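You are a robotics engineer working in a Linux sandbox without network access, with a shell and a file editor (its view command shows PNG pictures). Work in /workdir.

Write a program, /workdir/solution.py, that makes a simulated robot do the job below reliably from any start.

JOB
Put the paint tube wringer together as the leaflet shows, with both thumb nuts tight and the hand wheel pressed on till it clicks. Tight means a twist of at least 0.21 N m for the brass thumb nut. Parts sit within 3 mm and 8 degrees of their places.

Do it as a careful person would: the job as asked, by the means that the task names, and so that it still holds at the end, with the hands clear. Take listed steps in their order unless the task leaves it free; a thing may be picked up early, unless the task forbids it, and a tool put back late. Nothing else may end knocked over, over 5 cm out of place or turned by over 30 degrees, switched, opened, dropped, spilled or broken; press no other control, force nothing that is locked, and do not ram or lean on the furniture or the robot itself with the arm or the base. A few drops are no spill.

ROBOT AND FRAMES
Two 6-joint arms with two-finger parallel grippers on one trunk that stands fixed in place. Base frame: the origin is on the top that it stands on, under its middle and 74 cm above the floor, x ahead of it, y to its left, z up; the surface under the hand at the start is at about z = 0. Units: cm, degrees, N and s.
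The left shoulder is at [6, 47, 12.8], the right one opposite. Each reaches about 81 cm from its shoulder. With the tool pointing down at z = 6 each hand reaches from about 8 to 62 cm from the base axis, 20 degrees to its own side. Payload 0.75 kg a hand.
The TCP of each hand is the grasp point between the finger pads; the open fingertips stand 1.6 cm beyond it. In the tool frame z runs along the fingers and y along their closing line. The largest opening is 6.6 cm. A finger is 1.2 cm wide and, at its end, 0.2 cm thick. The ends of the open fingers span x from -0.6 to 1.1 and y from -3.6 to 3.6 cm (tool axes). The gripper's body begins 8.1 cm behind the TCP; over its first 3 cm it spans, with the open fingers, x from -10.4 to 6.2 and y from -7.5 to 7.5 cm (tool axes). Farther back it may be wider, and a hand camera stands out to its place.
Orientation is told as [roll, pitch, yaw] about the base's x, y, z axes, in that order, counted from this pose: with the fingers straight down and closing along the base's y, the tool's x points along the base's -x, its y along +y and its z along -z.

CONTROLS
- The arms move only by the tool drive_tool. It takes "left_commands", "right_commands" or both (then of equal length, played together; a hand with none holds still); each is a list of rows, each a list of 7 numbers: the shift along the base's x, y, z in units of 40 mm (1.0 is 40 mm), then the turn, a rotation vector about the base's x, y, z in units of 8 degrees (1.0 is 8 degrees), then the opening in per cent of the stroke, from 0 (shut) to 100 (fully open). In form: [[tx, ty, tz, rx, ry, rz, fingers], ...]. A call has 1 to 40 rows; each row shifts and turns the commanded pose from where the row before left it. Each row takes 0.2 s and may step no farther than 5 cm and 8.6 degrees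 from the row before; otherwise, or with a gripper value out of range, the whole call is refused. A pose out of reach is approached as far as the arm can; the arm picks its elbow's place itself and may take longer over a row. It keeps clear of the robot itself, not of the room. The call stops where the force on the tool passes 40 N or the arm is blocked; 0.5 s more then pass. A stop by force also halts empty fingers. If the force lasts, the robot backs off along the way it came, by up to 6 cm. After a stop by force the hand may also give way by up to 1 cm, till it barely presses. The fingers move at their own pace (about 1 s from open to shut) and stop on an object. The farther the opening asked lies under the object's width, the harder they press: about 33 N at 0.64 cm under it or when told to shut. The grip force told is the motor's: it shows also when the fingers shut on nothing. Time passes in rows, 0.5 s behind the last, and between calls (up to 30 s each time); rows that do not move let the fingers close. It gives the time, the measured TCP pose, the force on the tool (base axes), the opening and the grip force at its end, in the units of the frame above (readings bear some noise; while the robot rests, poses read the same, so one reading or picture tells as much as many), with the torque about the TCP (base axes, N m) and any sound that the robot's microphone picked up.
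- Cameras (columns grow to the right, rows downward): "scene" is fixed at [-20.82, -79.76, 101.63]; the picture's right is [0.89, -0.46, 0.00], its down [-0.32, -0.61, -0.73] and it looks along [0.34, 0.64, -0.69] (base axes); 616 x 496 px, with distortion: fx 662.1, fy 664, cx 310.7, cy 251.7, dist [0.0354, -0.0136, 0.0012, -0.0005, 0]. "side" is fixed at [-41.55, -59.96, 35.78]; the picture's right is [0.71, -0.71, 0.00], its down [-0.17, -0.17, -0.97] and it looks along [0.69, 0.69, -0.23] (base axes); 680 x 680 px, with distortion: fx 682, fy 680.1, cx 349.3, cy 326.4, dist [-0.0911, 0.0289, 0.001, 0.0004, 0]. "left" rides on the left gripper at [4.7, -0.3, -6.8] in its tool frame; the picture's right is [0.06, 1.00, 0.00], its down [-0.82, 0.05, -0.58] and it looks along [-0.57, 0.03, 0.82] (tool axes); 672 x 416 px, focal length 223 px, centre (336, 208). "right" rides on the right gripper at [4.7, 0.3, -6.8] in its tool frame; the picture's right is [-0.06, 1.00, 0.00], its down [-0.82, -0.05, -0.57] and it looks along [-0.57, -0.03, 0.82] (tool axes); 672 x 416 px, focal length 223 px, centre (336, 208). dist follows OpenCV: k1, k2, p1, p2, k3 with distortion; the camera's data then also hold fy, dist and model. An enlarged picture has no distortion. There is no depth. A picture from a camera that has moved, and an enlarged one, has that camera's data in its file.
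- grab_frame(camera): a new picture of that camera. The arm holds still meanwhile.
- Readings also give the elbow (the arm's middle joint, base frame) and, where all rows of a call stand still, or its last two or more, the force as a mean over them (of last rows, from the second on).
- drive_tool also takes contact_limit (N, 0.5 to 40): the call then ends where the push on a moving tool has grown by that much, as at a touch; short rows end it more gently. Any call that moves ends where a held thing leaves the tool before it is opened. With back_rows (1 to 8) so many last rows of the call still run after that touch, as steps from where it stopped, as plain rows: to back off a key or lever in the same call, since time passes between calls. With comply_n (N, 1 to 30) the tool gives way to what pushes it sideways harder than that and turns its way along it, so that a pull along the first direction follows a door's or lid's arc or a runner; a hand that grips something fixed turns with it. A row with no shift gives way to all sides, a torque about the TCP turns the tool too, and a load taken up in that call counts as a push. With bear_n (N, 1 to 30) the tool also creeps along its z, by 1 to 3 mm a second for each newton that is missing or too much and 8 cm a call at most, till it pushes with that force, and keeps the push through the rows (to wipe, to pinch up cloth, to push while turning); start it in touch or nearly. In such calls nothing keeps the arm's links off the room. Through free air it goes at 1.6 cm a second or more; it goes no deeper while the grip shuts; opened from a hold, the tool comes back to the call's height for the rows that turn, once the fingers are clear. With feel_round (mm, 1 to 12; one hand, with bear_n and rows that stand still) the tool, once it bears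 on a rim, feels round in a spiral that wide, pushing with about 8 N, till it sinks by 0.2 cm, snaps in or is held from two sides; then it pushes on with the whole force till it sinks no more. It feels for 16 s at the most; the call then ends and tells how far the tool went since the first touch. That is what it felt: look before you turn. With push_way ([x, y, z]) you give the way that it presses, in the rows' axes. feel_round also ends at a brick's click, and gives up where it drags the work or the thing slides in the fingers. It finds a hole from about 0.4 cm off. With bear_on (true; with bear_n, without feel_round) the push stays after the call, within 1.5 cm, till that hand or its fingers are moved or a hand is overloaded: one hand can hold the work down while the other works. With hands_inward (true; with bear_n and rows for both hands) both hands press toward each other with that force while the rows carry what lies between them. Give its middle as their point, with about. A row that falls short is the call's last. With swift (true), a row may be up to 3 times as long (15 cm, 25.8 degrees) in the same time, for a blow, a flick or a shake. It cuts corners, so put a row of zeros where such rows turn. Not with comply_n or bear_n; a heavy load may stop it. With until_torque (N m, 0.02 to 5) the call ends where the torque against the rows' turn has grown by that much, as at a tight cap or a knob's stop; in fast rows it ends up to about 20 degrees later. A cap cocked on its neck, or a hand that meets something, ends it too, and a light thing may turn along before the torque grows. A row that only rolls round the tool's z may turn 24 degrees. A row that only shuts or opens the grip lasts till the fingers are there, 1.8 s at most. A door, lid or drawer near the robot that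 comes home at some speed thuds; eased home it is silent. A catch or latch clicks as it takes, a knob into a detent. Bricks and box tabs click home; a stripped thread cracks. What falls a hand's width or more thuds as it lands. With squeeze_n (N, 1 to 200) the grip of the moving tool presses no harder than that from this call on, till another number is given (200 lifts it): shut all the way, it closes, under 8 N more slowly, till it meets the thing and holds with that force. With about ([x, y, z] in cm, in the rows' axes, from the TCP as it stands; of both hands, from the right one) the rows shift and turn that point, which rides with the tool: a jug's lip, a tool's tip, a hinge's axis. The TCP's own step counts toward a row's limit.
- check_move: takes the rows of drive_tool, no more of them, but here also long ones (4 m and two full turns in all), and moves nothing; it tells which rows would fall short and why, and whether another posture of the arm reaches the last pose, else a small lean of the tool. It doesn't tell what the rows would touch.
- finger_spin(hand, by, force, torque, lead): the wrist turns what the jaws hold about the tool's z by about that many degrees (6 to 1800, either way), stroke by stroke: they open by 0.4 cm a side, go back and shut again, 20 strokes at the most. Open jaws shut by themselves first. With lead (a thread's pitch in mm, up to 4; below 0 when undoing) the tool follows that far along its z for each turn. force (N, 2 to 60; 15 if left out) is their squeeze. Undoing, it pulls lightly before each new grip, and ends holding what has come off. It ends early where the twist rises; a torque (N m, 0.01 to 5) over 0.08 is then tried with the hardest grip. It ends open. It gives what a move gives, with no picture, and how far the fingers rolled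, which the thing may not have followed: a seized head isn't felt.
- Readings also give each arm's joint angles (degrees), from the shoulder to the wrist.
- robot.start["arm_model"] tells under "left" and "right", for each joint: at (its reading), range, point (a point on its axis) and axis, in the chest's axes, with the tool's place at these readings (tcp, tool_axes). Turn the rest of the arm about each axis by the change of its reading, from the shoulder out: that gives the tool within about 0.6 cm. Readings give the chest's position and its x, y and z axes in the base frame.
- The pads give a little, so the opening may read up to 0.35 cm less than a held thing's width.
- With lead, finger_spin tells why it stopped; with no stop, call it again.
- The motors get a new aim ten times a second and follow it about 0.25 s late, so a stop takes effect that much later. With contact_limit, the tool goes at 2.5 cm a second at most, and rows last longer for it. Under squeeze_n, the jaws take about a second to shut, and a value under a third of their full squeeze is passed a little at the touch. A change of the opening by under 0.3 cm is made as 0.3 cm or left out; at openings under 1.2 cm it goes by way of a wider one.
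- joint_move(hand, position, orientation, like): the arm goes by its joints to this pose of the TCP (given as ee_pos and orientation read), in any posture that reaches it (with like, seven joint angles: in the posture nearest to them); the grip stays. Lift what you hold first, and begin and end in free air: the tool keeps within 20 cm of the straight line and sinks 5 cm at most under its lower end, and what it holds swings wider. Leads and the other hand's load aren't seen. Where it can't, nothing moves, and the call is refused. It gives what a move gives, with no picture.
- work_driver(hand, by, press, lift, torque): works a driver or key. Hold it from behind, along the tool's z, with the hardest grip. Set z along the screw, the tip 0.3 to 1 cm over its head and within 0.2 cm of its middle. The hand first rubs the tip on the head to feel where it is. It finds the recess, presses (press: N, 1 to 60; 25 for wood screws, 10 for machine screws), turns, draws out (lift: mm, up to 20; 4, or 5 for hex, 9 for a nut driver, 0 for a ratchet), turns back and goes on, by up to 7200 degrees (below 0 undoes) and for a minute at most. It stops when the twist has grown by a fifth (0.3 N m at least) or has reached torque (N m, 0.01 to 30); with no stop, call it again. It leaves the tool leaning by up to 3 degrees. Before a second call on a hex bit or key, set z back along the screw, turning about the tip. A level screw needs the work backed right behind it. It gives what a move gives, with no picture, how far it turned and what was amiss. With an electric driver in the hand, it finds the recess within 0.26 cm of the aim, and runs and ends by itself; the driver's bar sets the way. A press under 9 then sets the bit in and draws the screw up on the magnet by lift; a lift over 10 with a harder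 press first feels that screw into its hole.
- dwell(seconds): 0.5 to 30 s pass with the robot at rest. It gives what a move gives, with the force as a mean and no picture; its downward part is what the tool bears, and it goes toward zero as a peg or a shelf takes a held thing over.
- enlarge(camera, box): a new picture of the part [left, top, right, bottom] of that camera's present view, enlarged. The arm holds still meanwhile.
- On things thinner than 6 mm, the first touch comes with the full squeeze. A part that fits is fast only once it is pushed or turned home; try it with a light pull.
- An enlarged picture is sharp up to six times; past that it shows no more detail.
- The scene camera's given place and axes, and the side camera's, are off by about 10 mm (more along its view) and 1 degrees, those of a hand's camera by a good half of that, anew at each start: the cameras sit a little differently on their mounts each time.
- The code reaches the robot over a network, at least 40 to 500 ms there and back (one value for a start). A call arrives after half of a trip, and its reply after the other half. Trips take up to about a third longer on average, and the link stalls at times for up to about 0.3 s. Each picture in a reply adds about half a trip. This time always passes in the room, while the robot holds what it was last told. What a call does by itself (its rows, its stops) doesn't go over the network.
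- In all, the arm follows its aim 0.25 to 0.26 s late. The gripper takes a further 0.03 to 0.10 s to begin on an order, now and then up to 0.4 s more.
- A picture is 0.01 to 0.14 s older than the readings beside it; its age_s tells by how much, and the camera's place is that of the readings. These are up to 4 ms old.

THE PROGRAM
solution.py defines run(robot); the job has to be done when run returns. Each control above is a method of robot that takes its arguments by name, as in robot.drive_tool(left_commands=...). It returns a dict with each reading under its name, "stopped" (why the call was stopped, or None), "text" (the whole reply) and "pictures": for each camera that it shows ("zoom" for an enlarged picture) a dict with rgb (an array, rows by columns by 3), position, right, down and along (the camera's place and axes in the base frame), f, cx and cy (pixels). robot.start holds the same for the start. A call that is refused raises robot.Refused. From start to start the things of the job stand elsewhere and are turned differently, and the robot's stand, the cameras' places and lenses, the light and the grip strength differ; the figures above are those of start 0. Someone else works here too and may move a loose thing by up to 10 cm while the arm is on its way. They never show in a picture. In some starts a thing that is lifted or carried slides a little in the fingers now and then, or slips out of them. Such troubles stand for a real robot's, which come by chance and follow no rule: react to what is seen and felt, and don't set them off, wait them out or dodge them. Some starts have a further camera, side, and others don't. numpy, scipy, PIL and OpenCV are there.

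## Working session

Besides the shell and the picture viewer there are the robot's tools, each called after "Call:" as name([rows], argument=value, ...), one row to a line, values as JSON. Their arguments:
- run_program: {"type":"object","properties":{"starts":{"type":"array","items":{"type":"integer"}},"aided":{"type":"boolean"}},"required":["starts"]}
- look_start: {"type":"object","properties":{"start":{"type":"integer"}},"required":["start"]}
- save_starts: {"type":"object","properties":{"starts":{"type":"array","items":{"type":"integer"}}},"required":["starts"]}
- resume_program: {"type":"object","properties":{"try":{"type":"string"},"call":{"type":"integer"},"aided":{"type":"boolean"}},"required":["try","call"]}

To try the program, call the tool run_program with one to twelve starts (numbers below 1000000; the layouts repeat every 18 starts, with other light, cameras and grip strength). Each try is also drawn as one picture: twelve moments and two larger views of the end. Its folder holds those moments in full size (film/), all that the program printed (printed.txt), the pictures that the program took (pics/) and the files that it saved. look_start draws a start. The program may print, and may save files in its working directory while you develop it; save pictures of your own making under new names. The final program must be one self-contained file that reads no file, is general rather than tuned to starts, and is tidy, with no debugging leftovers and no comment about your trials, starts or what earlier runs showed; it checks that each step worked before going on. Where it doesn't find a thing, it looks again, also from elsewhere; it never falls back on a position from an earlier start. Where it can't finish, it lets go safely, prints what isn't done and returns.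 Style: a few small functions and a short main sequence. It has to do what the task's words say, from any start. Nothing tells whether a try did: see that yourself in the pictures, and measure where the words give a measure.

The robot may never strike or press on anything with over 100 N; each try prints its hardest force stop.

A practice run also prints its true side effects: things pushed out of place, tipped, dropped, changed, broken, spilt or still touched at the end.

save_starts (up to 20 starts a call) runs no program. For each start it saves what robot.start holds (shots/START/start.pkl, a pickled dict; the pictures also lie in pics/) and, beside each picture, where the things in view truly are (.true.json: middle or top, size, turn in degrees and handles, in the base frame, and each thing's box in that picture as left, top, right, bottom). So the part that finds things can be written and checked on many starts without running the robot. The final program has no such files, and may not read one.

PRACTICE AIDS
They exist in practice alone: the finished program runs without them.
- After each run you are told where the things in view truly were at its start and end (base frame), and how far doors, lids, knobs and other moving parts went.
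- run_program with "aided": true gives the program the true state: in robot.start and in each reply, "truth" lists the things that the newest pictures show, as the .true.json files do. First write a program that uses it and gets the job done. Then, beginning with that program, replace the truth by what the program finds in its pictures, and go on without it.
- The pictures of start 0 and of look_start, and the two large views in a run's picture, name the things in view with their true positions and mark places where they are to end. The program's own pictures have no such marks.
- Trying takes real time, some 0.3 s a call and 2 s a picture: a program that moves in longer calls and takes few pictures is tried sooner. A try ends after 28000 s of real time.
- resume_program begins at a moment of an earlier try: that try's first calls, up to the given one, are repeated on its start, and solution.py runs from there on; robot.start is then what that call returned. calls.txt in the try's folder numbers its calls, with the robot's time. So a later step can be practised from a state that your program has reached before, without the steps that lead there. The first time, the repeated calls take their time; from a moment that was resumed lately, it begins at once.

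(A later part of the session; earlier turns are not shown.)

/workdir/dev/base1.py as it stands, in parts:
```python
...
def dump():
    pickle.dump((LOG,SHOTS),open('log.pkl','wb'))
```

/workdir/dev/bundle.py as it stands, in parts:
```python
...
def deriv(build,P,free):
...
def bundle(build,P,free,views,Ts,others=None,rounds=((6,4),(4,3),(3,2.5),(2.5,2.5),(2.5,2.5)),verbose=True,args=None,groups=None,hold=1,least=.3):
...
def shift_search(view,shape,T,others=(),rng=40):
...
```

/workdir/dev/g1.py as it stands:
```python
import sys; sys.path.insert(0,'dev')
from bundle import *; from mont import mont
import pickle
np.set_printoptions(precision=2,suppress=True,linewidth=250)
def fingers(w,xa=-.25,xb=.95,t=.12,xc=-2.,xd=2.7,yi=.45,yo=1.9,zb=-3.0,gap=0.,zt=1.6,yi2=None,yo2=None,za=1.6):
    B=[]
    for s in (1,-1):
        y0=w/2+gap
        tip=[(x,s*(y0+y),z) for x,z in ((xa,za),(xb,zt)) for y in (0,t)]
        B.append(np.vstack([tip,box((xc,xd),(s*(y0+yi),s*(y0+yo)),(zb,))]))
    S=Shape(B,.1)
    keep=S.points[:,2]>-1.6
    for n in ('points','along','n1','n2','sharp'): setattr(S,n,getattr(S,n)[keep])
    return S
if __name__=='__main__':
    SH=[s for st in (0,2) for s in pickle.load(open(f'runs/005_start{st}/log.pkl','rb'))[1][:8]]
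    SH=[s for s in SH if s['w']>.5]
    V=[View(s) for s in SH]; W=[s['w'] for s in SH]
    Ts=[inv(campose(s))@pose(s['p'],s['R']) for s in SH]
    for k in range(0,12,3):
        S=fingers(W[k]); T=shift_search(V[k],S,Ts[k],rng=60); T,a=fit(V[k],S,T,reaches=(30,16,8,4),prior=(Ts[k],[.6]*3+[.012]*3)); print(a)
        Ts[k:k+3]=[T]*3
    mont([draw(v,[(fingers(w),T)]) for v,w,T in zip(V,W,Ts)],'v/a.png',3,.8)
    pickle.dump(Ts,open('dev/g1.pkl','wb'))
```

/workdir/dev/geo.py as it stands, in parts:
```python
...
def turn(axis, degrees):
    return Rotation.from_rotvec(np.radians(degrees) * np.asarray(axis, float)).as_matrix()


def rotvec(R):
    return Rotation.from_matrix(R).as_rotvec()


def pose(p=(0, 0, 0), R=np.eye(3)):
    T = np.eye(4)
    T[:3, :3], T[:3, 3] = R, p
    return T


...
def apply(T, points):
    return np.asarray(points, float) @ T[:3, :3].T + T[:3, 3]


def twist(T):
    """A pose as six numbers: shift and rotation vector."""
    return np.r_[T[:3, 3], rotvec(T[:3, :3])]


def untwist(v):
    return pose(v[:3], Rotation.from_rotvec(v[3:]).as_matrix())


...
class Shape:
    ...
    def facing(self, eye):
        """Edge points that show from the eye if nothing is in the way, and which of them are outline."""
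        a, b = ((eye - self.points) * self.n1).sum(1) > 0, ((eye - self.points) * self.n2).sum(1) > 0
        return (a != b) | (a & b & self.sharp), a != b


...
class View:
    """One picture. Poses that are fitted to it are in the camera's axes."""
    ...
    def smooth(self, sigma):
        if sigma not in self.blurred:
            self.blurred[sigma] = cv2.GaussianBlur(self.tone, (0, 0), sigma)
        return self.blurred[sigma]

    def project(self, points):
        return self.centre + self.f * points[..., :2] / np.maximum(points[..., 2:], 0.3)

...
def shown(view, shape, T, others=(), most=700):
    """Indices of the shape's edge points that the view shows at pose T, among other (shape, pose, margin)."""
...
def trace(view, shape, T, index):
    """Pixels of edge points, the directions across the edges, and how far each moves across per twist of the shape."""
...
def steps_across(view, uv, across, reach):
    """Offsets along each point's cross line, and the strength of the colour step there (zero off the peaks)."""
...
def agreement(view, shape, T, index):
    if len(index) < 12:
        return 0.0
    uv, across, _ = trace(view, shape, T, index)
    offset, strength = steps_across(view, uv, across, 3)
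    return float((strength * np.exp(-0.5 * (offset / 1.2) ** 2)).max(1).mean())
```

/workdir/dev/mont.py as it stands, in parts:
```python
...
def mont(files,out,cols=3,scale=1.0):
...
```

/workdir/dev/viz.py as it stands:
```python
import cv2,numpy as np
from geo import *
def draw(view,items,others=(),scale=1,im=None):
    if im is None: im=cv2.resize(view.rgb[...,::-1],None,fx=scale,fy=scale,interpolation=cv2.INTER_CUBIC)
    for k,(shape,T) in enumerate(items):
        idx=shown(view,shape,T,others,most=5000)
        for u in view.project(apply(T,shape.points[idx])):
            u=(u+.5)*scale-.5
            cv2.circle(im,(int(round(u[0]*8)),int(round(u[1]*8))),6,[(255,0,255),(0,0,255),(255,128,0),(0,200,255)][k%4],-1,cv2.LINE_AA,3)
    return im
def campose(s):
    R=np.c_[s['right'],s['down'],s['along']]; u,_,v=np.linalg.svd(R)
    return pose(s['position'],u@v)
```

View /workdir/v/a.png

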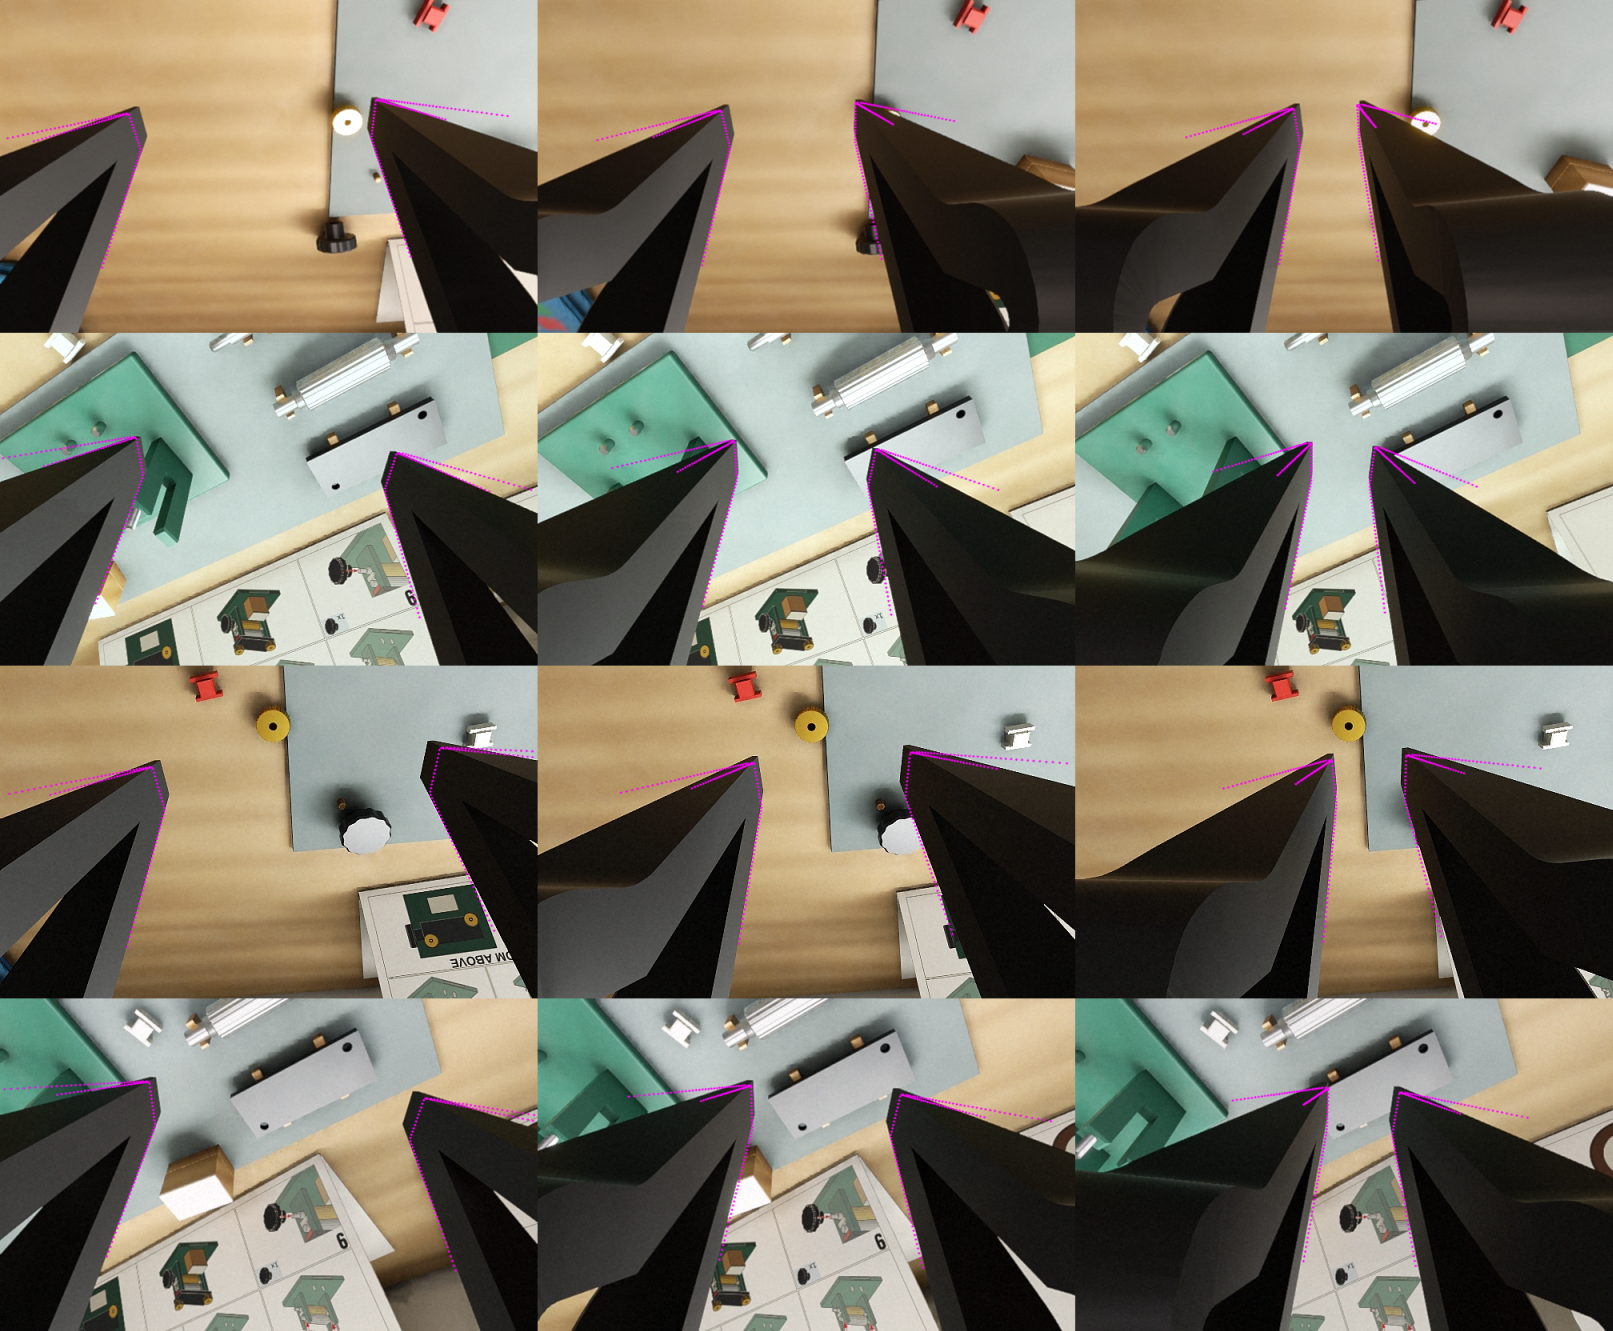

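```bash
cd /workdir; cat > dev/g2.py <<'E'
from g1 import *
SH=[s for st in (0,2) for s in pickle.load(open(f'runs/005_start{st}/log.pkl','rb'))[1][:8]]
SH=[s for s in SH if s['w']>.5]
V=[View(s) for s in SH]; W=[s['w'] for s in SH]
T0=[inv(campose(s))@pose(s['p'],s['R']) for s in SH]
P=dict(xa=-.25,xb=.95,t=.12,xc=-2.,xd=2.25,yi=.45,yo=1.9,gap=0.,za=1.6)
Ts=list(T0)
for k in range(0,12,3):
    S=fingers(W[k],**P); best=(0,)
    for dz in (-.8,-.4,0,.4,.8):
        T=pose(T0[k][:3,3]*(1+dz/9.1),T0[k][:3,:3])
        T=shift_search(V[k],S,T,rng=60); T,a=fit(V[k],S,T,reaches=(16,8,4),prior=(T0[k],[.6]*3+[.012]*3))
        if a>best[0]: best=(a,T)
    print(best[0]); Ts[k:k+3]=[best[1]]*3
P,Ts=bundle(fingers,P,list(P),V,Ts,args=W,groups=[k//3 for k in range(12)],rounds=[(16,)]*4+[(8,)]*4+[(4,)]*4+[(2.5,)]*4,least=0,hold=30)
for k in range(0,12,3):
    e=twist(inv(inv(T0[k]))@inv(Ts[k])); print(e[:3],np.degrees(e[3:]), 'cam in tool',inv(Ts[k])[:3,3])
mont([draw(v,[(fingers(w,**P),T)]) for v,w,T in zip(V,W,Ts)],'v/a.png',3,.8)
pickle.dump((P,Ts),open('dev/g2.pkl','wb'))
E
python dev/g2.py
```

```text
0.5097220753226025
0.47850613918337576
0.6275017769947119
0.6059548306226965
{'xa': (3.322, 0.212), 'xb': (4.133, 0.205), 't': (0.023, 0.01), 'xc': (-8.061, 0.286), 'xd': (1.438, 0.184), 'yi': (1.188, 0.031), 'yo': (1.214, 0.033), 'gap': (0.005, 0.005), 'za': (2.241, 0.035)}
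scores [0.65 0.54 0.26 0.62 0.3  0.13 0.84 0.71 0.54 0.87 0.69 0.57]
[0.94 2.51 2.28] [46.06 -3.65 -1.96] cam in tool [ 1.34  1.06 -6.53]
[-0.03  2.12  2.14] [45.39  2.63  2.83] cam in tool [ 1.72 -0.14 -6.39]
[-0.54  3.21  2.41] [45.35 -2.23 -0.52] cam in tool [ 0.79 -0.44 -6.82]
[-0.74  3.34  2.14] [45.24  2.69  1.83] cam in tool [ 0.68 -0.77 -7.06]
```

View /workdir/v/a.png

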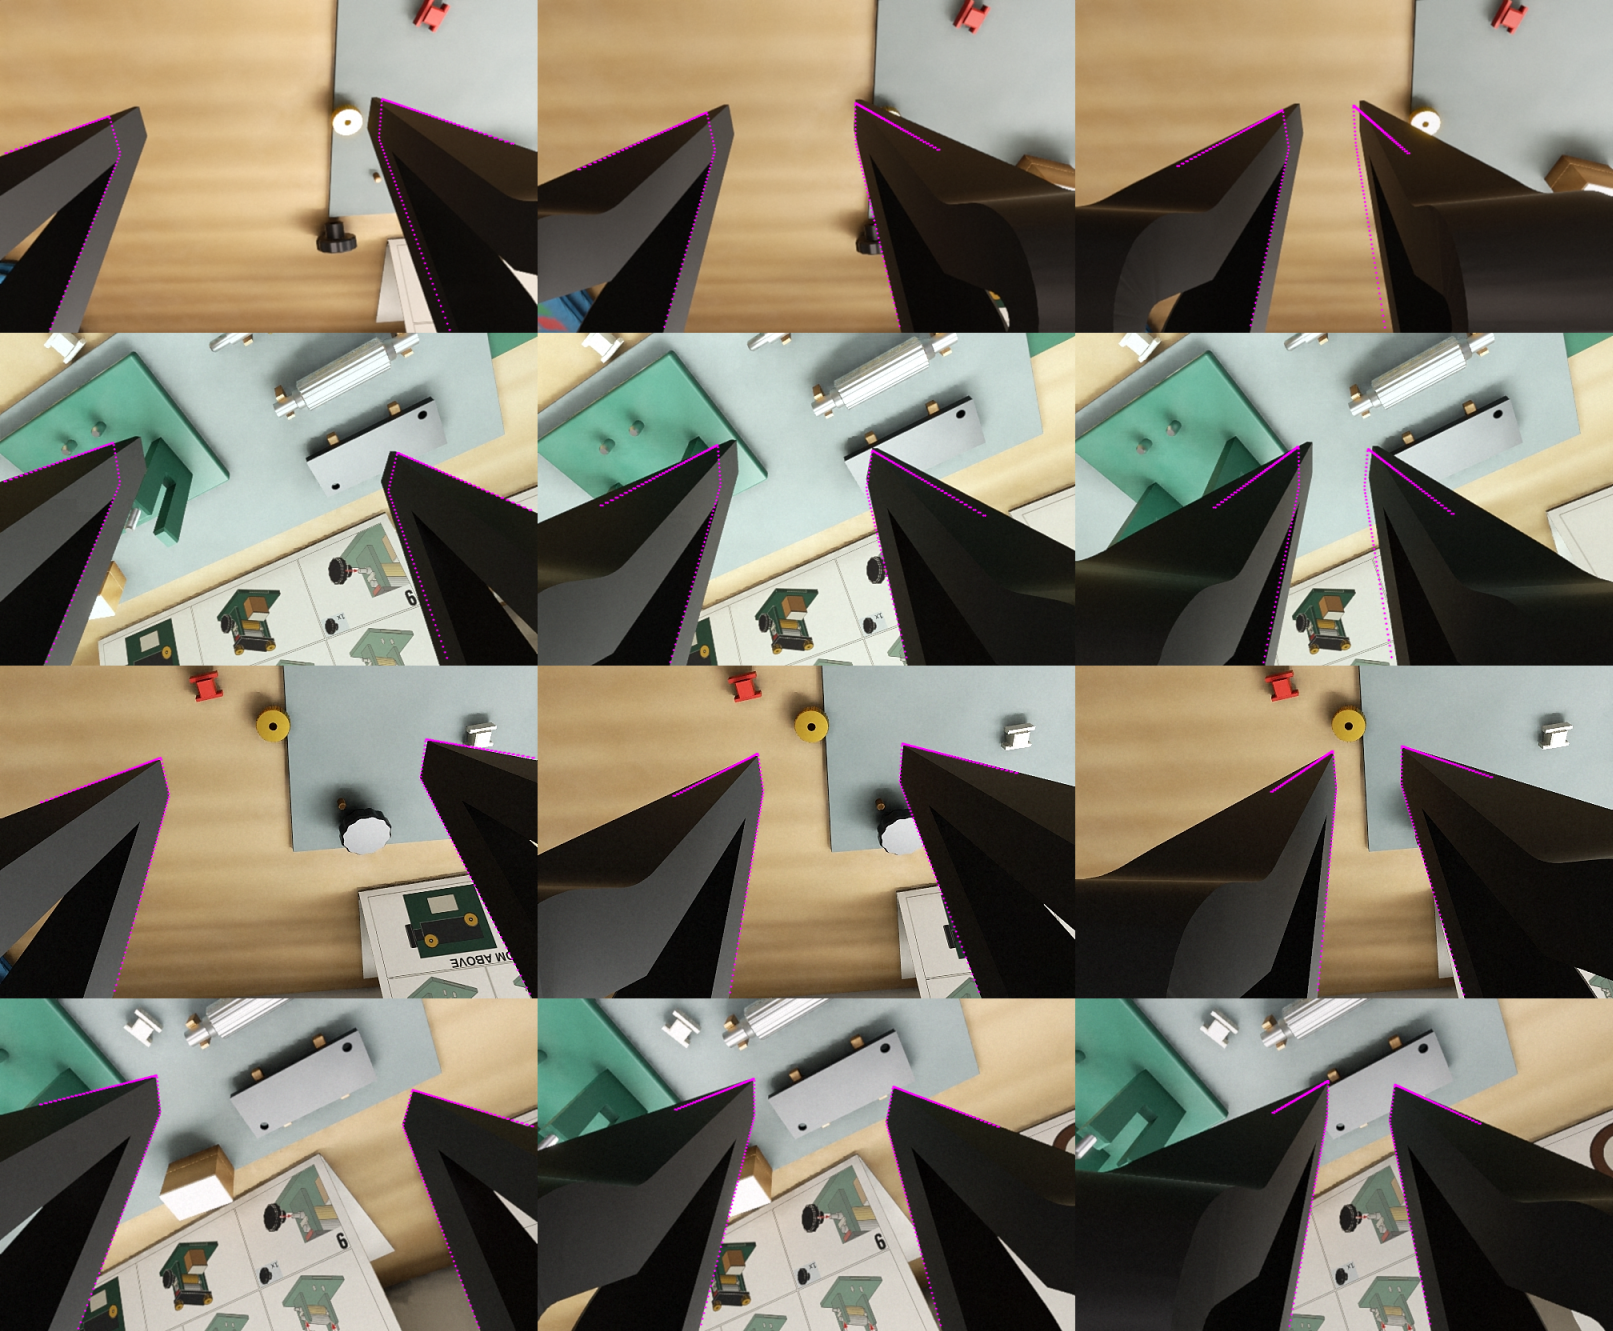

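```bash
cd /workdir; cat > dev/g2.py <<'E'
from g1 import *
from scipy.optimize import least_squares
SH=[s for st in (0,2) for s in pickle.load(open(f'runs/005_start{st}/log.pkl','rb'))[1][:8]]
SH=[s for s in SH if s['w']>.5]
V=[View(s) for s in SH]; W=[s['w'] for s in SH]
T0=[inv(campose(s))@pose(s['p'],s['R']) for s in SH]
# outline lines from the dark mask
def lines(v):
    g=cv2.GaussianBlur(v.rgb.max(2).astype(np.float32),(0,0),.8)
    out=[]
    m=(g<105).astype(np.uint8); m=cv2.morphologyEx(m,cv2.MORPH_OPEN,np.ones((3,3)))
    return m
P=dict(xa=-.25,xb=.95,t=.12,xc=-2.,xd=2.0,yi=.45,yo=1.9,gap=0.,za=1.6)
def polar(v,S,T0):
    best=(-9,)
    im=np.log(v.smooth(1.4).mean(2))
    for dz in np.arange(-1.2,1.21,.1):
        T=pose(T0[:3,3]*(1+dz/9.1),T0[:3,:3]); idx=shown(v,S,T); idx=idx[S.facing(inv(T)[:3,3])[1][idx]&(S.points[idx,2]>.2)]
        uv,ac,_=trace(v,S,T,idx); o=v.project(apply(T,S.points[idx]+.01*(S.n1+S.n2)[idx]))-uv; ac=ac*np.sign((o*ac).sum(1))[:,None]
        sh=np.mgrid[-60:61:2,-60:61:2].reshape(2,-1).T
        f=lambda k:cv2.remap(im,(uv+k*ac+sh[:,None]).astype(np.float32),None,cv2.INTER_NEAREST)
        s=np.clip(f(3)-f(-3),-.3,.3).mean(1)
        if s.max()>best[0]:
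            d=sh[s.argmax()]; best=(s.max(),pose(T[:3,3]+np.r_[d*T[2,3]/v.f,0],T[:3,:3]))
    return best
Ts=list(T0)
for k in range(0,12,3):
    a,T=polar(V[k],fingers(W[k],**P),T0[k]); print(a); Ts[k:k+3]=[T]*3
import bundle as B
for it in range(14):
    reach=[14,14,10,8,8,6,4,4,3,3,2.5,2.5,2.5,2.5][it]
    free=list(P); m=len(free); H=np.diag(np.r_[np.ones(m)*300,np.zeros(24)]); g=np.zeros(len(H)); sc=[]
    for k,v in enumerate(V):
        S,D=deriv(lambda **p:fingers(W[k],**p),P,free); idx=shown(v,S,Ts[k])
        if reach>4: idx=idx[S.facing(inv(Ts[k])[:3,3])[1][idx]]
        sc.append(agreement(v,S,Ts[k],idx))
        uv,ac,J=trace(v,S,Ts[k],idx); off,st=steps_across(v,uv,ac,reach)
        like=st*np.exp(-.5*(off/(reach*.5))**2); sh=like/(like.sum(1,keepdims=True)+.15); w=sh.sum(1); r=(sh*off).sum(1)
        A=np.zeros((len(idx),len(H))); A[:,:m]=(D[:,idx]*J[None,:,:3]).sum(2).T; i=m+6*(k//3); A[:,i:i+6]=J
        H+=(A.T*w)@A; g+=A.T@r
    for k in range(4):
        i=m+6*k; h=np.array([10]*3+[3e5]*3); H[i:i+6,i:i+6]+=np.diag(h); g[i:i+6]-=h*twist(inv(T0[3*k])@Ts[3*k])
    H[1,1]+=1e6
    d=np.linalg.solve(H,g)
    for n,x in zip(free,d): P[n]+=x
    Ts=[Ts[k]@untwist(d[m+6*(k//3):][:6]) for k in range(12)]
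print({n:round(float(x),3) for n,x in P.items()},np.round(sc,2))
for k in range(0,12,3):
    e=twist(T0[k]@inv(Ts[k])); print(e[:3],np.degrees(e[3:]), 'cam in tool',inv(Ts[k])[:3,3])
mont([draw(v,[(fingers(w,**P),T)]) for v,w,T in zip(V,W,Ts)],'v/a.png',3,.8)
pickle.dump((P,Ts),open('dev/g2.pkl','wb'))
E
python dev/g2.py
```

```text
0.23982394
0.1971684
0.21304289
0.2659478
{'xa': -0.056, 'xb': 0.95, 't': 0.144, 'xc': -1.708, 'xd': 1.85, 'yi': 0.459, 'yo': 2.21, 'gap': -0.002, 'za': 1.609} [0.94 0.81 0.89 0.81 0.81 0.9  0.94 0.93 0.89 0.85 0.79 0.81]
[ 0.28 -0.29 -0.86] [ 0.11  0.33 -0.98] cam in tool [ 5.46  0.66 -7.49]
[ 0.03 -0.71 -0.27] [-0.18  0.42 -0.2 ] cam in tool [ 5.42 -0.29 -6.73]
[-0.77 -0.03  0.42] [0.08 0.37 0.94] cam in tool [ 4.59 -0.45 -6.59]
[-0.38 -0.05  0.01] [ 0.04 -0.16  0.13] cam in tool [ 4.69 -0.65 -6.86]
```

View /workdir/v/a.png

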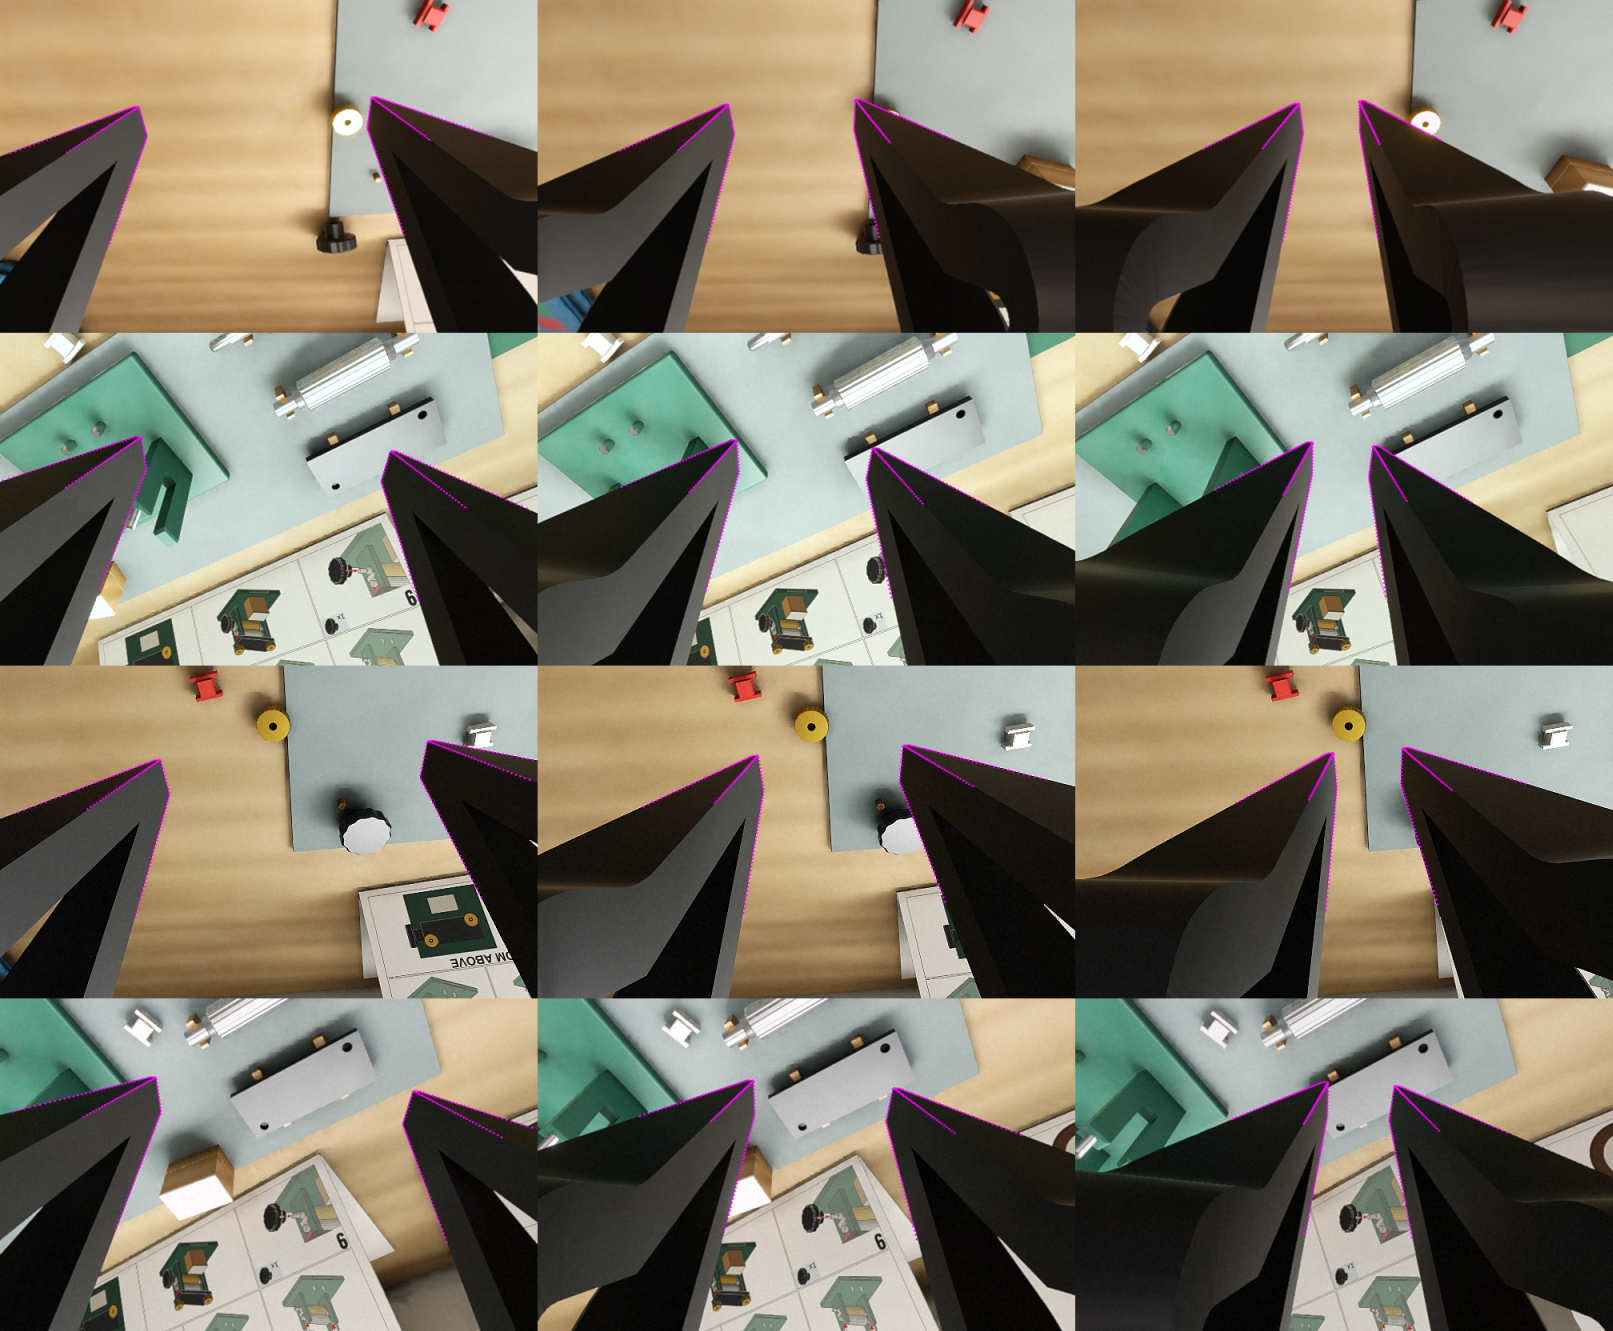

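```bash
cd /workdir; cat > dev/arm0.py <<'E'

# ---------------------------------------------------------------- the arms

UPPER_ARM, FOREARM, HAND = 30.594, 30.0, 20.0
FLANGE = np.array([[0, 0, 1.0], [0, 1, 0], [-1, 0, 0]])
LOWEST, HIGHEST = np.radians([[-170, -160, -5, -120, 12, -168], [170, -12, 160, 120, 121, 168]])
PLAY = np.radians([0.19, 1.12, 0.55, 0.21, 0.31, 0.2])  # how far friction holds each joint back from its aim


def about(axis, angle):
    R, c, s = np.eye(3), np.cos(angle), np.sin(angle)
    i, j = (axis + 1) % 3, (axis + 2) % 3
    R[i, i], R[i, j], R[j, i], R[j, j] = c, -s, s, c
    return R


def downward(yaw=0.0, pitch=0.0, roll=0.0):
    return turn(Z, yaw) @ turn(Y, pitch) @ turn(X, roll) @ np.diag([-1.0, 1, -1])


def forward(shoulder, q):
    A = about(2, q[0]) @ about(1, q[1])
    B = A @ about(1, q[2])
    C = B @ about(0, q[3]) @ about(1, q[4]) @ about(0, q[5])
    return pose(shoulder + UPPER_ARM * A[:, 0] + FOREARM * B[:, 0] + HAND * C[:, 0], C @ FLANGE)


def joints(shoulder, T):
    w = T[:3, 3] - HAND * T[:3, 2] - shoulder
    d = np.linalg.norm(w)
    lift = np.arcsin(w[2] / d) + np.arccos(np.clip((UPPER_ARM ** 2 + d * d - FOREARM ** 2) / (2 * UPPER_ARM * d), -1, 1))
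    bend = np.arccos(np.clip((d * d - UPPER_ARM ** 2 - FOREARM ** 2) / (2 * UPPER_ARM * FOREARM), -1, 1))
    swing = np.arctan2(w[1], w[0])
    M = (about(2, swing) @ about(1, bend - lift)).T @ T[:3, :3] @ FLANGE.T
    return np.array([swing, -lift, bend, np.arctan2(M[1, 0], -M[2, 0]), np.arccos(np.clip(M[0, 0], -1, 1)), np.arctan2(M[0, 1], M[0, 2])])


class Arm:
    def __init__(self, robot, name):
        self.robot, self.name = robot, name
        self.shoulder = np.array([6, 47 if name == 'left' else -47, 12.8])
        self.offsets, self.slack, self.opening = np.zeros(6), np.zeros(6), 6.6
        self.read(robot.start)

    def read(self, reply):
        roll, pitch, yaw = reply[self.name + '_orientation']
        self.q = joints(self.shoulder, pose(reply[self.name + '_ee_pos'], downward(yaw, pitch, roll)))
        self.width, self.reply = reply[self.name + '_width'], reply

    @property
    def tool(self):
        return forward(self.shoulder, self.q + self.offsets)

    def solve(self, T):
        return joints(self.shoulder, T) - self.offsets

    def drive(self, aims, **options):
        rows, last = [], self.q + self.slack
        for aim in aims:
            A, B = forward(self.shoulder, last), forward(self.shoulder, aim)
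            step = np.r_[(B[:3, 3] - A[:3, 3]) / 4, np.degrees(rotvec(B[:3, :3] @ A[:3, :3].T)) / 8]
            n = int(max(np.linalg.norm(step[:3]) / 1.2, np.linalg.norm(step[3:]) / 1.05)) + 1
            rows += [[*(step / n).tolist(), float(np.clip(self.opening / 0.066, 0, 100))]] * n
            last = aim
        before, first = self.q, self.q + self.slack
        for i in range(0, len(rows), 40):
            self.read(self.robot.drive_tool(**{self.name + '_commands': rows[i:i + 40]}, **options))
            if self.reply['stopped']:
                break
        self.slack = last - self.q
        LOG.append((self.name, before, first, last, self.q, self.reply['stopped'], self.reply['clock'], self.reply[self.name + '_contact_force']))

    def move(self, T, pace=3.5, **options):
        A, goal = self.tool, self.solve(T)
        n = int(max(np.linalg.norm(T[:3, 3] - A[:3, 3]) / pace, abs(goal - self.q)[3:].max() / np.radians(7))) + 1
        aims, last, slack = [], self.q, self.slack.clip(-PLAY, PLAY)
        for t in np.r_[1:n, n - 0.5, n - 0.15, n] / n:
            R = forward(self.shoulder, self.q + self.offsets + t * (goal - self.q))[:3, :3]
            q = self.solve(pose(A[:3, 3] + t * (T[:3, 3] - A[:3, 3]), R))
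            slack, last = (slack + 4 * (q - last)).clip(-PLAY, PLAY), q
            aims.append(q + slack)
        self.drive(aims, **options)
        self.slack = np.where(abs(slack) < PLAY, self.slack.clip(-PLAY, PLAY), slack)
E
cat > dev/x1.py <<'E'

import pickle
LOG=[]; SHOTS=[]; OUT=[]
def run(robot):
    try: main(robot)
    finally: pickle.dump((LOG,SHOTS,OUT),open('log.pkl','wb'))
def shot(s,pt=None,k=1,tag='',uv=None):
    sg=1 if s.name=='left' else -1
    if uv is None:
        T=s.tool; c=apply(T,[4.7,-.3*sg,-6.8]); ax=T[:3,:3]@np.array([[.06*sg,1,0],[-.82,.05*sg,-.58],[-.57,.03*sg,.82]]).T
        v=ax.T@(np.array(pt)-c); uv=np.array([336,208])+222.6*v[:2]/v[2]
    w,h=336/k,208/k
    u=np.clip(uv,[w,h],[672-w,416-h])
    r=s.robot.enlarge(camera=s.name,box=[round(u[0]-w),round(u[1]-h),round(u[0]+w),round(u[1]+h)]); pic=r['pictures']['zoom']
    SHOTS.append(dict(pic,hand=s.name,tag=tag,T=s.tool,q=s.q,w=s.width,truth=r.get('truth')))
def precision(A,p,rng):
    WAY=np.array([1,1,1,1,-1,1.])
    for trial in range(8):
        R=downward(rng.uniform(-130,40) if A.name=='left' else rng.uniform(-40,130))
        t=p+np.r_[rng.uniform(-4,4,2),0]
        A.move(pose(t+[0,0,6],R)); e0=A.tool[:3,3]-t-[0,0,6]
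        A.move(pose(t+[0,0,2.5],R)); e1=A.tool[:3,3]-t-[0,0,2.5]
        A.move(pose(t,R),pace=1.5); e2=A.tool[:3,3]-t
        goal=A.solve(pose(t,R)); E=[]; Q=[]
        extra=np.radians([.3,.6,.5,.6,.6,1.])*(1 if trial%2 else 1.8)
        aim=goal+A.slack+(WAY*PLAY-A.slack.clip(-PLAY,PLAY))
        for i in range(5):
            up=aim-WAY*(2*PLAY+extra)
            A.drive([up,up,aim-WAY*extra,aim-WAY*extra*.3,aim] if trial%4<2 else [up,up,aim])
            E.append(A.tool[:3,3]-t); Q.append(np.degrees(A.q-goal)); aim=aim+(goal-A.q)*(1 if i<2 else .6)
        OUT.append((trial,e0,e1,e2,E,Q))
def main(robot):
    L,R=Arm(robot,'left'),Arm(robot,'right')
    tr=robot.start['truth']
    def at(n,k=0): return np.array([t['centre'] for t in tr if t['name']==n][k])
    def around(A,p,yaws,k,tag,d=6,h=4.5,pitch=0):
        for yaw in yaws:
            f=turn(Z,yaw)[:,0]
            A.move(pose([*A.tool[:2,3],13],A.tool[:3,:3])); A.move(pose([*(p-f*d)[:2],13],downward(yaw,pitch)))
            A.move(pose([*(p-f*d)[:2],h],downward(yaw,pitch))); shot(A,p,k,tag)
        A.move(pose([*A.tool[:2,3],13],A.tool[:3,:3]))
    wx=at('hand wheel')[0]
    if abs(wx-47)<.2:
        R.move(pose([20,-20,20],downward()))
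        around(R,at('brass thumb nut',1),(0,60),6,'nut',d=7,h=3.5,pitch=-20)
        around(R,at('brass thumb nut',1),(30,),5,'nut',d=1,h=5)
        around(R,at('hand wheel'),(-20,40,90),4,'wheel',d=7,h=5)
        around(R,at('white spacer block',1),(60,130),6,'white',d=5,h=3.5,pitch=-20)
    elif at('wringer frame')[0]<25:
        R.move(pose([20,-30,22],downward()))
        L.move(pose([25,5,22],downward()))
        precision(L,np.array([25,6,16.]),np.random.default_rng(0))
    else:
        R.move(pose([20,-30,20],downward()))
        around(R,at('hand wheel'),(0,70),4,'wheel',d=8,h=4,pitch=-15)
        around(R,at('hand wheel'),(70,),4,'wheel',d=0,h=7)
        around(R,at('tube bed'),(60,100),3,'bed',d=6,h=8)
        around(R,at('tube bed'),(80,),3,'bed',d=8,h=5,pitch=-20)
E
cat dev/geo.py dev/arm0.py dev/x1.py > solution.py
python - <<'E'
import json,glob,numpy as np
for s in range(18):
    th={}
    for f in glob.glob(f'/workdir/shots/{s}/pics/*.true.json'):
        for t in json.load(open(f))['things']: th[(t['name'],tuple(t['centre']))]=t
    g=lambda n:[(t['centre'],t['yaw'],t['tilt']) for k,t in th.items() if k[0]==n]
    print(s,g('wringer frame')[0][0][:2],'leaf',g('wringer leaflet'),'bed',g('tube bed'),'wheel',g('hand wheel'))
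E
```

```text
0 [29.0, 9.0] leaf [([58.6, 6.8, 13.3], -88.0, 0)] bed [([39.4, -4.3, 3.0], -109.0, 0)] wheel [([47.0, -21.3, 1.7], 150.0, 53)]
1 [29.0, 9.0] leaf [([57.9, -1.2, 13.3], -88.0, 0)] bed [([41.1, -6.0, 3.0], -70.0, 0)] wheel [([37.3, -17.9, 2.1], -2.0, 0)]
2 [24.0, 4.0] leaf [([54.3, 2.4, 13.3], -84.0, 0)] bed [([37.8, 11.4, 3.0], -95.0, 0)] wheel [([36.2, -20.3, 2.1], -85.0, 0)]
3 [24.0, 4.0] leaf [([54.1, -1.0, 13.3], -92.0, 0)] bed [([34.9, 7.7, 3.0], 1.0, 0)] wheel [([39.3, -24.6, 2.1], -102.0, 0)]
4 [29.0, 9.0] leaf [([57.9, 11.2, 13.3], -92.0, 0)] bed [([42.1, 3.0, 3.0], 81.0, 0)] wheel [([46.7, -23.1, 1.7], -113.0, 53)]
5 [24.0, 4.0] leaf [([54.9, 1.6, 13.3], -90.0, 0)] bed [([34.2, 3.3, 3.0], 75.0, 0)] wheel [([39.0, -21.5, 2.1], -156.0, 0)]
6 [29.0, 4.0] leaf [([58.4, -3.2, 13.3], -94.0, 0)] bed [([40.1, -1.7, 3.0], 48.0, 0)] wheel [([36.3, -18.1, 2.1], -13.0, 0)]
7 [29.0, 9.0] leaf [([58.1, 9.5, 13.3], -92.0, 0)] bed [([38.3, -8.8, 3.0], 20.0, 0)] wheel [([44.0, -17.1, 2.1], -56.0, 0)]
8 [24.0, 4.0] leaf [([51.5, 4.0, 13.3], -90.0, 0)] bed [([36.4, -15.6, 3.0], -147.0, 0)] wheel [([36.7, -28.4, 1.7], 152.0, 53)]
9 [29.0, 9.0] leaf [([59.2, 3.9, 13.3], -94.0, 0)] bed [([38.1, -3.4, 3.0], -32.0, 0)] wheel [([50.0, -23.3, 1.5], 155.0, 0)]
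10 [29.0, 9.0] leaf [([59.2, 9.6, 13.3], -86.0, 0)] bed [([40.2, 2.1, 3.0], -93.0, 0)] wheel [([37.4, -21.4, 2.1], -92.0, 0)]
11 [29.0, 9.0] leaf [([58.7, 2.1, 13.3], -92.0, 0)] bed [([41.9, 3.4, 3.0], -90.0, 0)] wheel [([41.6, -21.8, 2.1], -87.0, 0)]
12 [29.0, 9.0] leaf [([58.4, 8.2, 13.3], -93.0, 0)] bed [([38.8, -11.7, 3.0], -138.0, 0)] wheel [([35.6, -21.4, 2.1], 100.0, 0)]
13 [24.0, 4.0] leaf [([54.7, 2.2, 13.3], -86.0, 0)] bed [([36.6, -4.4, 3.0], -115.0, 0)] wheel [([35.2, -21.0, 2.1], -107.0, 0)]
14 [29.0, 9.0] leaf [([58.7, 1.1, 13.3], -84.0, 0)] bed [([40.2, 8.4, 3.0], -97.0, 0)] wheel [([42.0, -24.7, 1.7], -156.0, 53)]
15 [24.0, 4.0] leaf [([55.0, 6.1, 13.3], -86.0, 0)] bed [([37.0, -11.4, 3.0], -90.0, 0)] wheel [([32.8, -19.1, 2.1], 33.0, 0)]
16 [24.0, 4.0] leaf [([54.8, -5.7, 13.3], -93.0, 0)] bed [([36.7, 1.4, 3.0], 52.0, 0)] wheel [([39.2, -24.5, 2.1], 62.0, 0)]
17 [29.0, 9.0] leaf [([60.0, 4.7, 13.3], -91.0, 0)] bed [([41.6, 13.9, 3.0], 97.0, 0)] wheel [([42.3, -16.8, 2.1], -46.0, 0)]
```

Call:
run_program(starts=[0,1,2,3], aided=true)

```text
start 0: the program ran to its end; ended at 60 s after 37 calls; force stops 0; side effects: none; picture: runs/008_start0/film.png
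truly, at the start (base frame, cm): brass roller middle [25.0, 28.2, 2.4], turned -54.0 degrees; steel roller middle [31.5, 29.0, 2.4], turned -55.0 degrees; white spacer block middle [19.7, 12.4, 0.7], turned 11.0 degrees; red pressure block middle [22.6, -14.8, 1.3], turned -112.0 degrees; white spacer block middle [19.5, -9.8, 0.7], turned -176.0 degrees; red pressure block middle [17.2, -24.1, 0.7], turned 146.0 degrees; bridge plate middle [39.5, 29.0, 1.8], turned -90.0 degrees; tube bed middle [39.4, -4.3, 3.0], turned -109.0 degrees; brass thumb nut middle [10.3, 0.6, 0.7], turned -158.0 degrees; brass thumb nut middle [31.5, -20.9, 1.3], turned 115.0 degrees; hand wheel middle [47.0, -21.3, 1.7], turned 150.0 degrees; wringer frame middle [29.0, 9.0, 6.5], turned -90.0 degrees; wringer board middle [33.0, 9.0, 1.3], turned -90.0 degrees; wringer leaflet middle [58.6, 6.8, 13.3], turned -88.0 degrees
truly, at the end (base frame, cm): brass roller middle [25.0, 28.2, 2.4], turned -54.0 degrees; steel roller middle [31.5, 29.0, 2.4], turned -55.0 degrees; white spacer block middle [19.7, 12.4, 0.7], turned 11.0 degrees; red pressure block middle [22.6, -14.8, 1.3], turned -112.0 degrees; white spacer block middle [19.5, -9.8, 0.7], turned -176.0 degrees; red pressure block middle [17.2, -24.1, 0.7], turned 146.0 degrees; bridge plate middle [39.5, 29.0, 1.8], turned -90.0 degrees; tube bed middle [39.4, -4.3, 3.0], turned -109.0 degrees; brass thumb nut middle [10.3, 0.6, 0.7], turned -158.0 degrees; brass thumb nut middle [31.5, -20.9, 1.3], turned 115.0 degrees; hand wheel middle [47.0, -21.3, 1.7], turned 150.0 degrees; wringer frame middle [29.0, 9.0, 6.5], turned -90.0 degrees; wringer board middle [33.0, 9.0, 1.3], turned -90.0 degrees; wringer leaflet middle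 [58.6, 6.8, 13.3], turned -88.0 degrees

start 1: the program ran to its end; ended at 50 s after 29 calls; force stops 0; side effects: none; picture: runs/008_start1/film.png
truly, at the start (base frame, cm): brass roller middle [25.0, 28.2, 2.4], turned -54.0 degrees; steel roller middle [31.5, 29.0, 2.4], turned -56.0 degrees; white spacer block middle [17.0, 3.4, 0.7], turned -153.0 degrees; red pressure block middle [10.0, -13.7, 0.7], turned 137.0 degrees; white spacer block middle [20.1, -9.5, 0.8], turned -100.0 degrees; red pressure block middle [11.5, -23.8, 0.7], turned -179.0 degrees; bridge plate middle [39.5, 29.0, 1.8], turned -90.0 degrees; tube bed middle [41.1, -6.0, 3.0], turned -70.0 degrees; brass thumb nut middle [12.6, 3.7, 0.7], turned 175.0 degrees; brass thumb nut middle [31.8, -20.8, 1.3], turned -15.0 degrees; hand wheel middle [37.3, -17.9, 2.1], turned -2.0 degrees; wringer frame middle [29.0, 9.0, 6.5], turned -90.0 degrees; wringer board middle [33.0, 9.0, 1.3], turned -90.0 degrees; wringer leaflet middle [57.9, -1.2, 13.3], turned -88.0 degrees
truly, at the end (base frame, cm): brass roller middle [25.0, 28.2, 2.4], turned -54.0 degrees; steel roller middle [31.5, 29.0, 2.4], turned -56.0 degrees; white spacer block middle [17.0, 3.4, 0.7], turned -153.0 degrees; red pressure block middle [10.0, -13.7, 0.7], turned 137.0 degrees; white spacer block middle [20.1, -9.5, 0.8], turned -100.0 degrees; red pressure block middle [11.5, -23.8, 0.7], turned -179.0 degrees; bridge plate middle [39.5, 29.0, 1.8], turned -90.0 degrees; tube bed middle [41.1, -6.0, 3.0], turned -70.0 degrees; brass thumb nut middle [12.6, 3.7, 0.7], turned 175.0 degrees; brass thumb nut middle [31.8, -20.8, 1.3], turned -15.0 degrees; hand wheel middle [37.3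, -17.9, 2.1], turned -2.0 degrees; wringer leaflet middle [57.9, -1.2, 13.3], turned -88.0 degrees; wringer frame middle [29.0, 9.0, 6.5], turned -90.0 degrees; wringer board middle [33.0, 9.0, 1.3], turned -90.0 degrees

start 2: the program ran to its end; ended at 112 s after 66 calls; force stops 0; side effects: none; picture: runs/008_start2/film.png
truly, at the start (base frame, cm): brass roller middle [20.0, 23.2, 2.4], turned -56.0 degrees; steel roller middle [26.5, 24.0, 2.4], turned -58.0 degrees; white spacer block middle [28.2, -10.9, 1.3], turned 5.0 degrees; red pressure block middle [22.3, -33.0, 0.7], turned -173.0 degrees; white spacer block middle [24.3, 15.7, 1.3], turned 107.0 degrees; red pressure block middle [7.2, -23.2, 0.7], turned -146.0 degrees; bridge plate middle [34.5, 24.0, 1.8], turned -90.0 degrees; tube bed middle [37.8, 11.4, 3.0], turned -95.0 degrees; brass thumb nut middle [6.7, -7.9, 0.7], turned -59.0 degrees; brass thumb nut middle [25.7, -28.0, 0.8], turned -71.0 degrees; hand wheel middle [36.2, -20.3, 2.1], turned -85.0 degrees; wringer frame middle [24.0, 4.0, 6.5], turned -90.0 degrees; wringer board middle [28.0, 4.0, 1.3], turned -90.0 degrees; wringer leaflet middle [54.3, 2.4, 13.3], turned -84.0 degrees; saucer leaflet middle [57.9, 51.5, 13.3], turned -90.0 degrees
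truly, at the end (base frame, cm): brass roller middle [20.0, 23.2, 2.4], turned -56.0 degrees; steel roller middle [26.5, 24.0, 2.4], turned -58.0 degrees; white spacer block middle [28.2, -10.9, 1.3], turned 5.0 degrees; red pressure block middle [22.3, -33.0, 0.7], turned -173.0 degrees; white spacer block middle [24.3, 15.7, 1.3], turned 107.0 degrees; red pressure block middle [7.2, -23.2, 0.7], turned -146.0 degrees; bridge plate middle [34.5, 24.0, 1.8], turned -90.0 degrees; tube bed middle [37.8, 11.4, 3.0], turned -95.0 degrees; brass thumb nut middle [6.7, -7.9, 0.7], turned -59.0 degrees; brass thumb nut middle [25.7, -28.0, 0.8], turned -71.0 degrees; hand wheel middle [36.2, -20.3, 2.1], turned -85.0 degrees; wringer frame middle [24.0, 4.0, 6.5], turned -90.0 degrees; wringer board middle [28.0, 4.0, 1.3], turned -90.0 degrees; wringer leaflet middle [54.3, 2.4, 13.3], turned -84.0 degrees

start 3: the program ran to its end; ended at 109 s after 66 calls; force stops 0; side effects: none; picture: runs/008_start3/film.png
truly, at the start (base frame, cm): brass roller middle [20.0, 23.2, 2.4], turned -56.0 degrees; steel roller middle [26.5, 24.0, 2.4], turned -57.0 degrees; white spacer block middle [15.0, 2.7, 0.8], turned -150.0 degrees; red pressure block middle [23.9, -23.6, 1.3], turned -50.0 degrees; white spacer block middle [25.6, -12.8, 1.3], turned 33.0 degrees; red pressure block middle [15.0, -29.8, 0.7], turned 52.0 degrees; bridge plate middle [34.5, 24.0, 1.8], turned -90.0 degrees; tube bed middle [34.9, 7.7, 3.0], turned 1.0 degrees; brass thumb nut middle [28.6, -6.4, 1.3], turned 81.0 degrees; brass thumb nut middle [1.8, -18.4, 0.7], turned -30.0 degrees; hand wheel middle [39.3, -24.6, 2.1], turned -102.0 degrees; wringer frame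 middle [24.0, 4.0, 6.5], turned -90.0 degrees; wringer board middle [28.0, 4.0, 1.3], turned -90.0 degrees; wringer leaflet middle [54.1, -1.0, 13.3], turned -92.0 degrees
truly, at the end (base frame, cm): brass roller middle [20.0, 23.2, 2.4], turned -56.0 degrees; steel roller middle [26.5, 24.0, 2.4], turned -57.0 degrees; white spacer block middle [15.0, 2.7, 0.8], turned -150.0 degrees; red pressure block middle [23.9, -23.6, 1.3], turned -50.0 degrees; white spacer block middle [25.6, -12.8, 1.3], turned 33.0 degrees; red pressure block middle [15.0, -29.8, 0.7], turned 52.0 degrees; bridge plate middle [34.5, 24.0, 1.8], turned -90.0 degrees; tube bed middle [34.9, 7.7, 3.0], turned 1.0 degrees; brass thumb nut middle [28.6, -6.4, 1.3], turned 81.0 degrees; brass thumb nut middle [1.8, -18.4, 0.7], turned -30.0 degrees; hand wheel middle [39.3, -24.6, 2.1], turned -102.0 degrees; wringer frame middle [24.0, 4.0, 6.5], turned -90.0 degrees; wringer board middle [28.0, 4.0, 1.3], turned -90.0 degrees; wringer leaflet middle [54.1, -1.0, 13.3], turned -92.0 degrees
```

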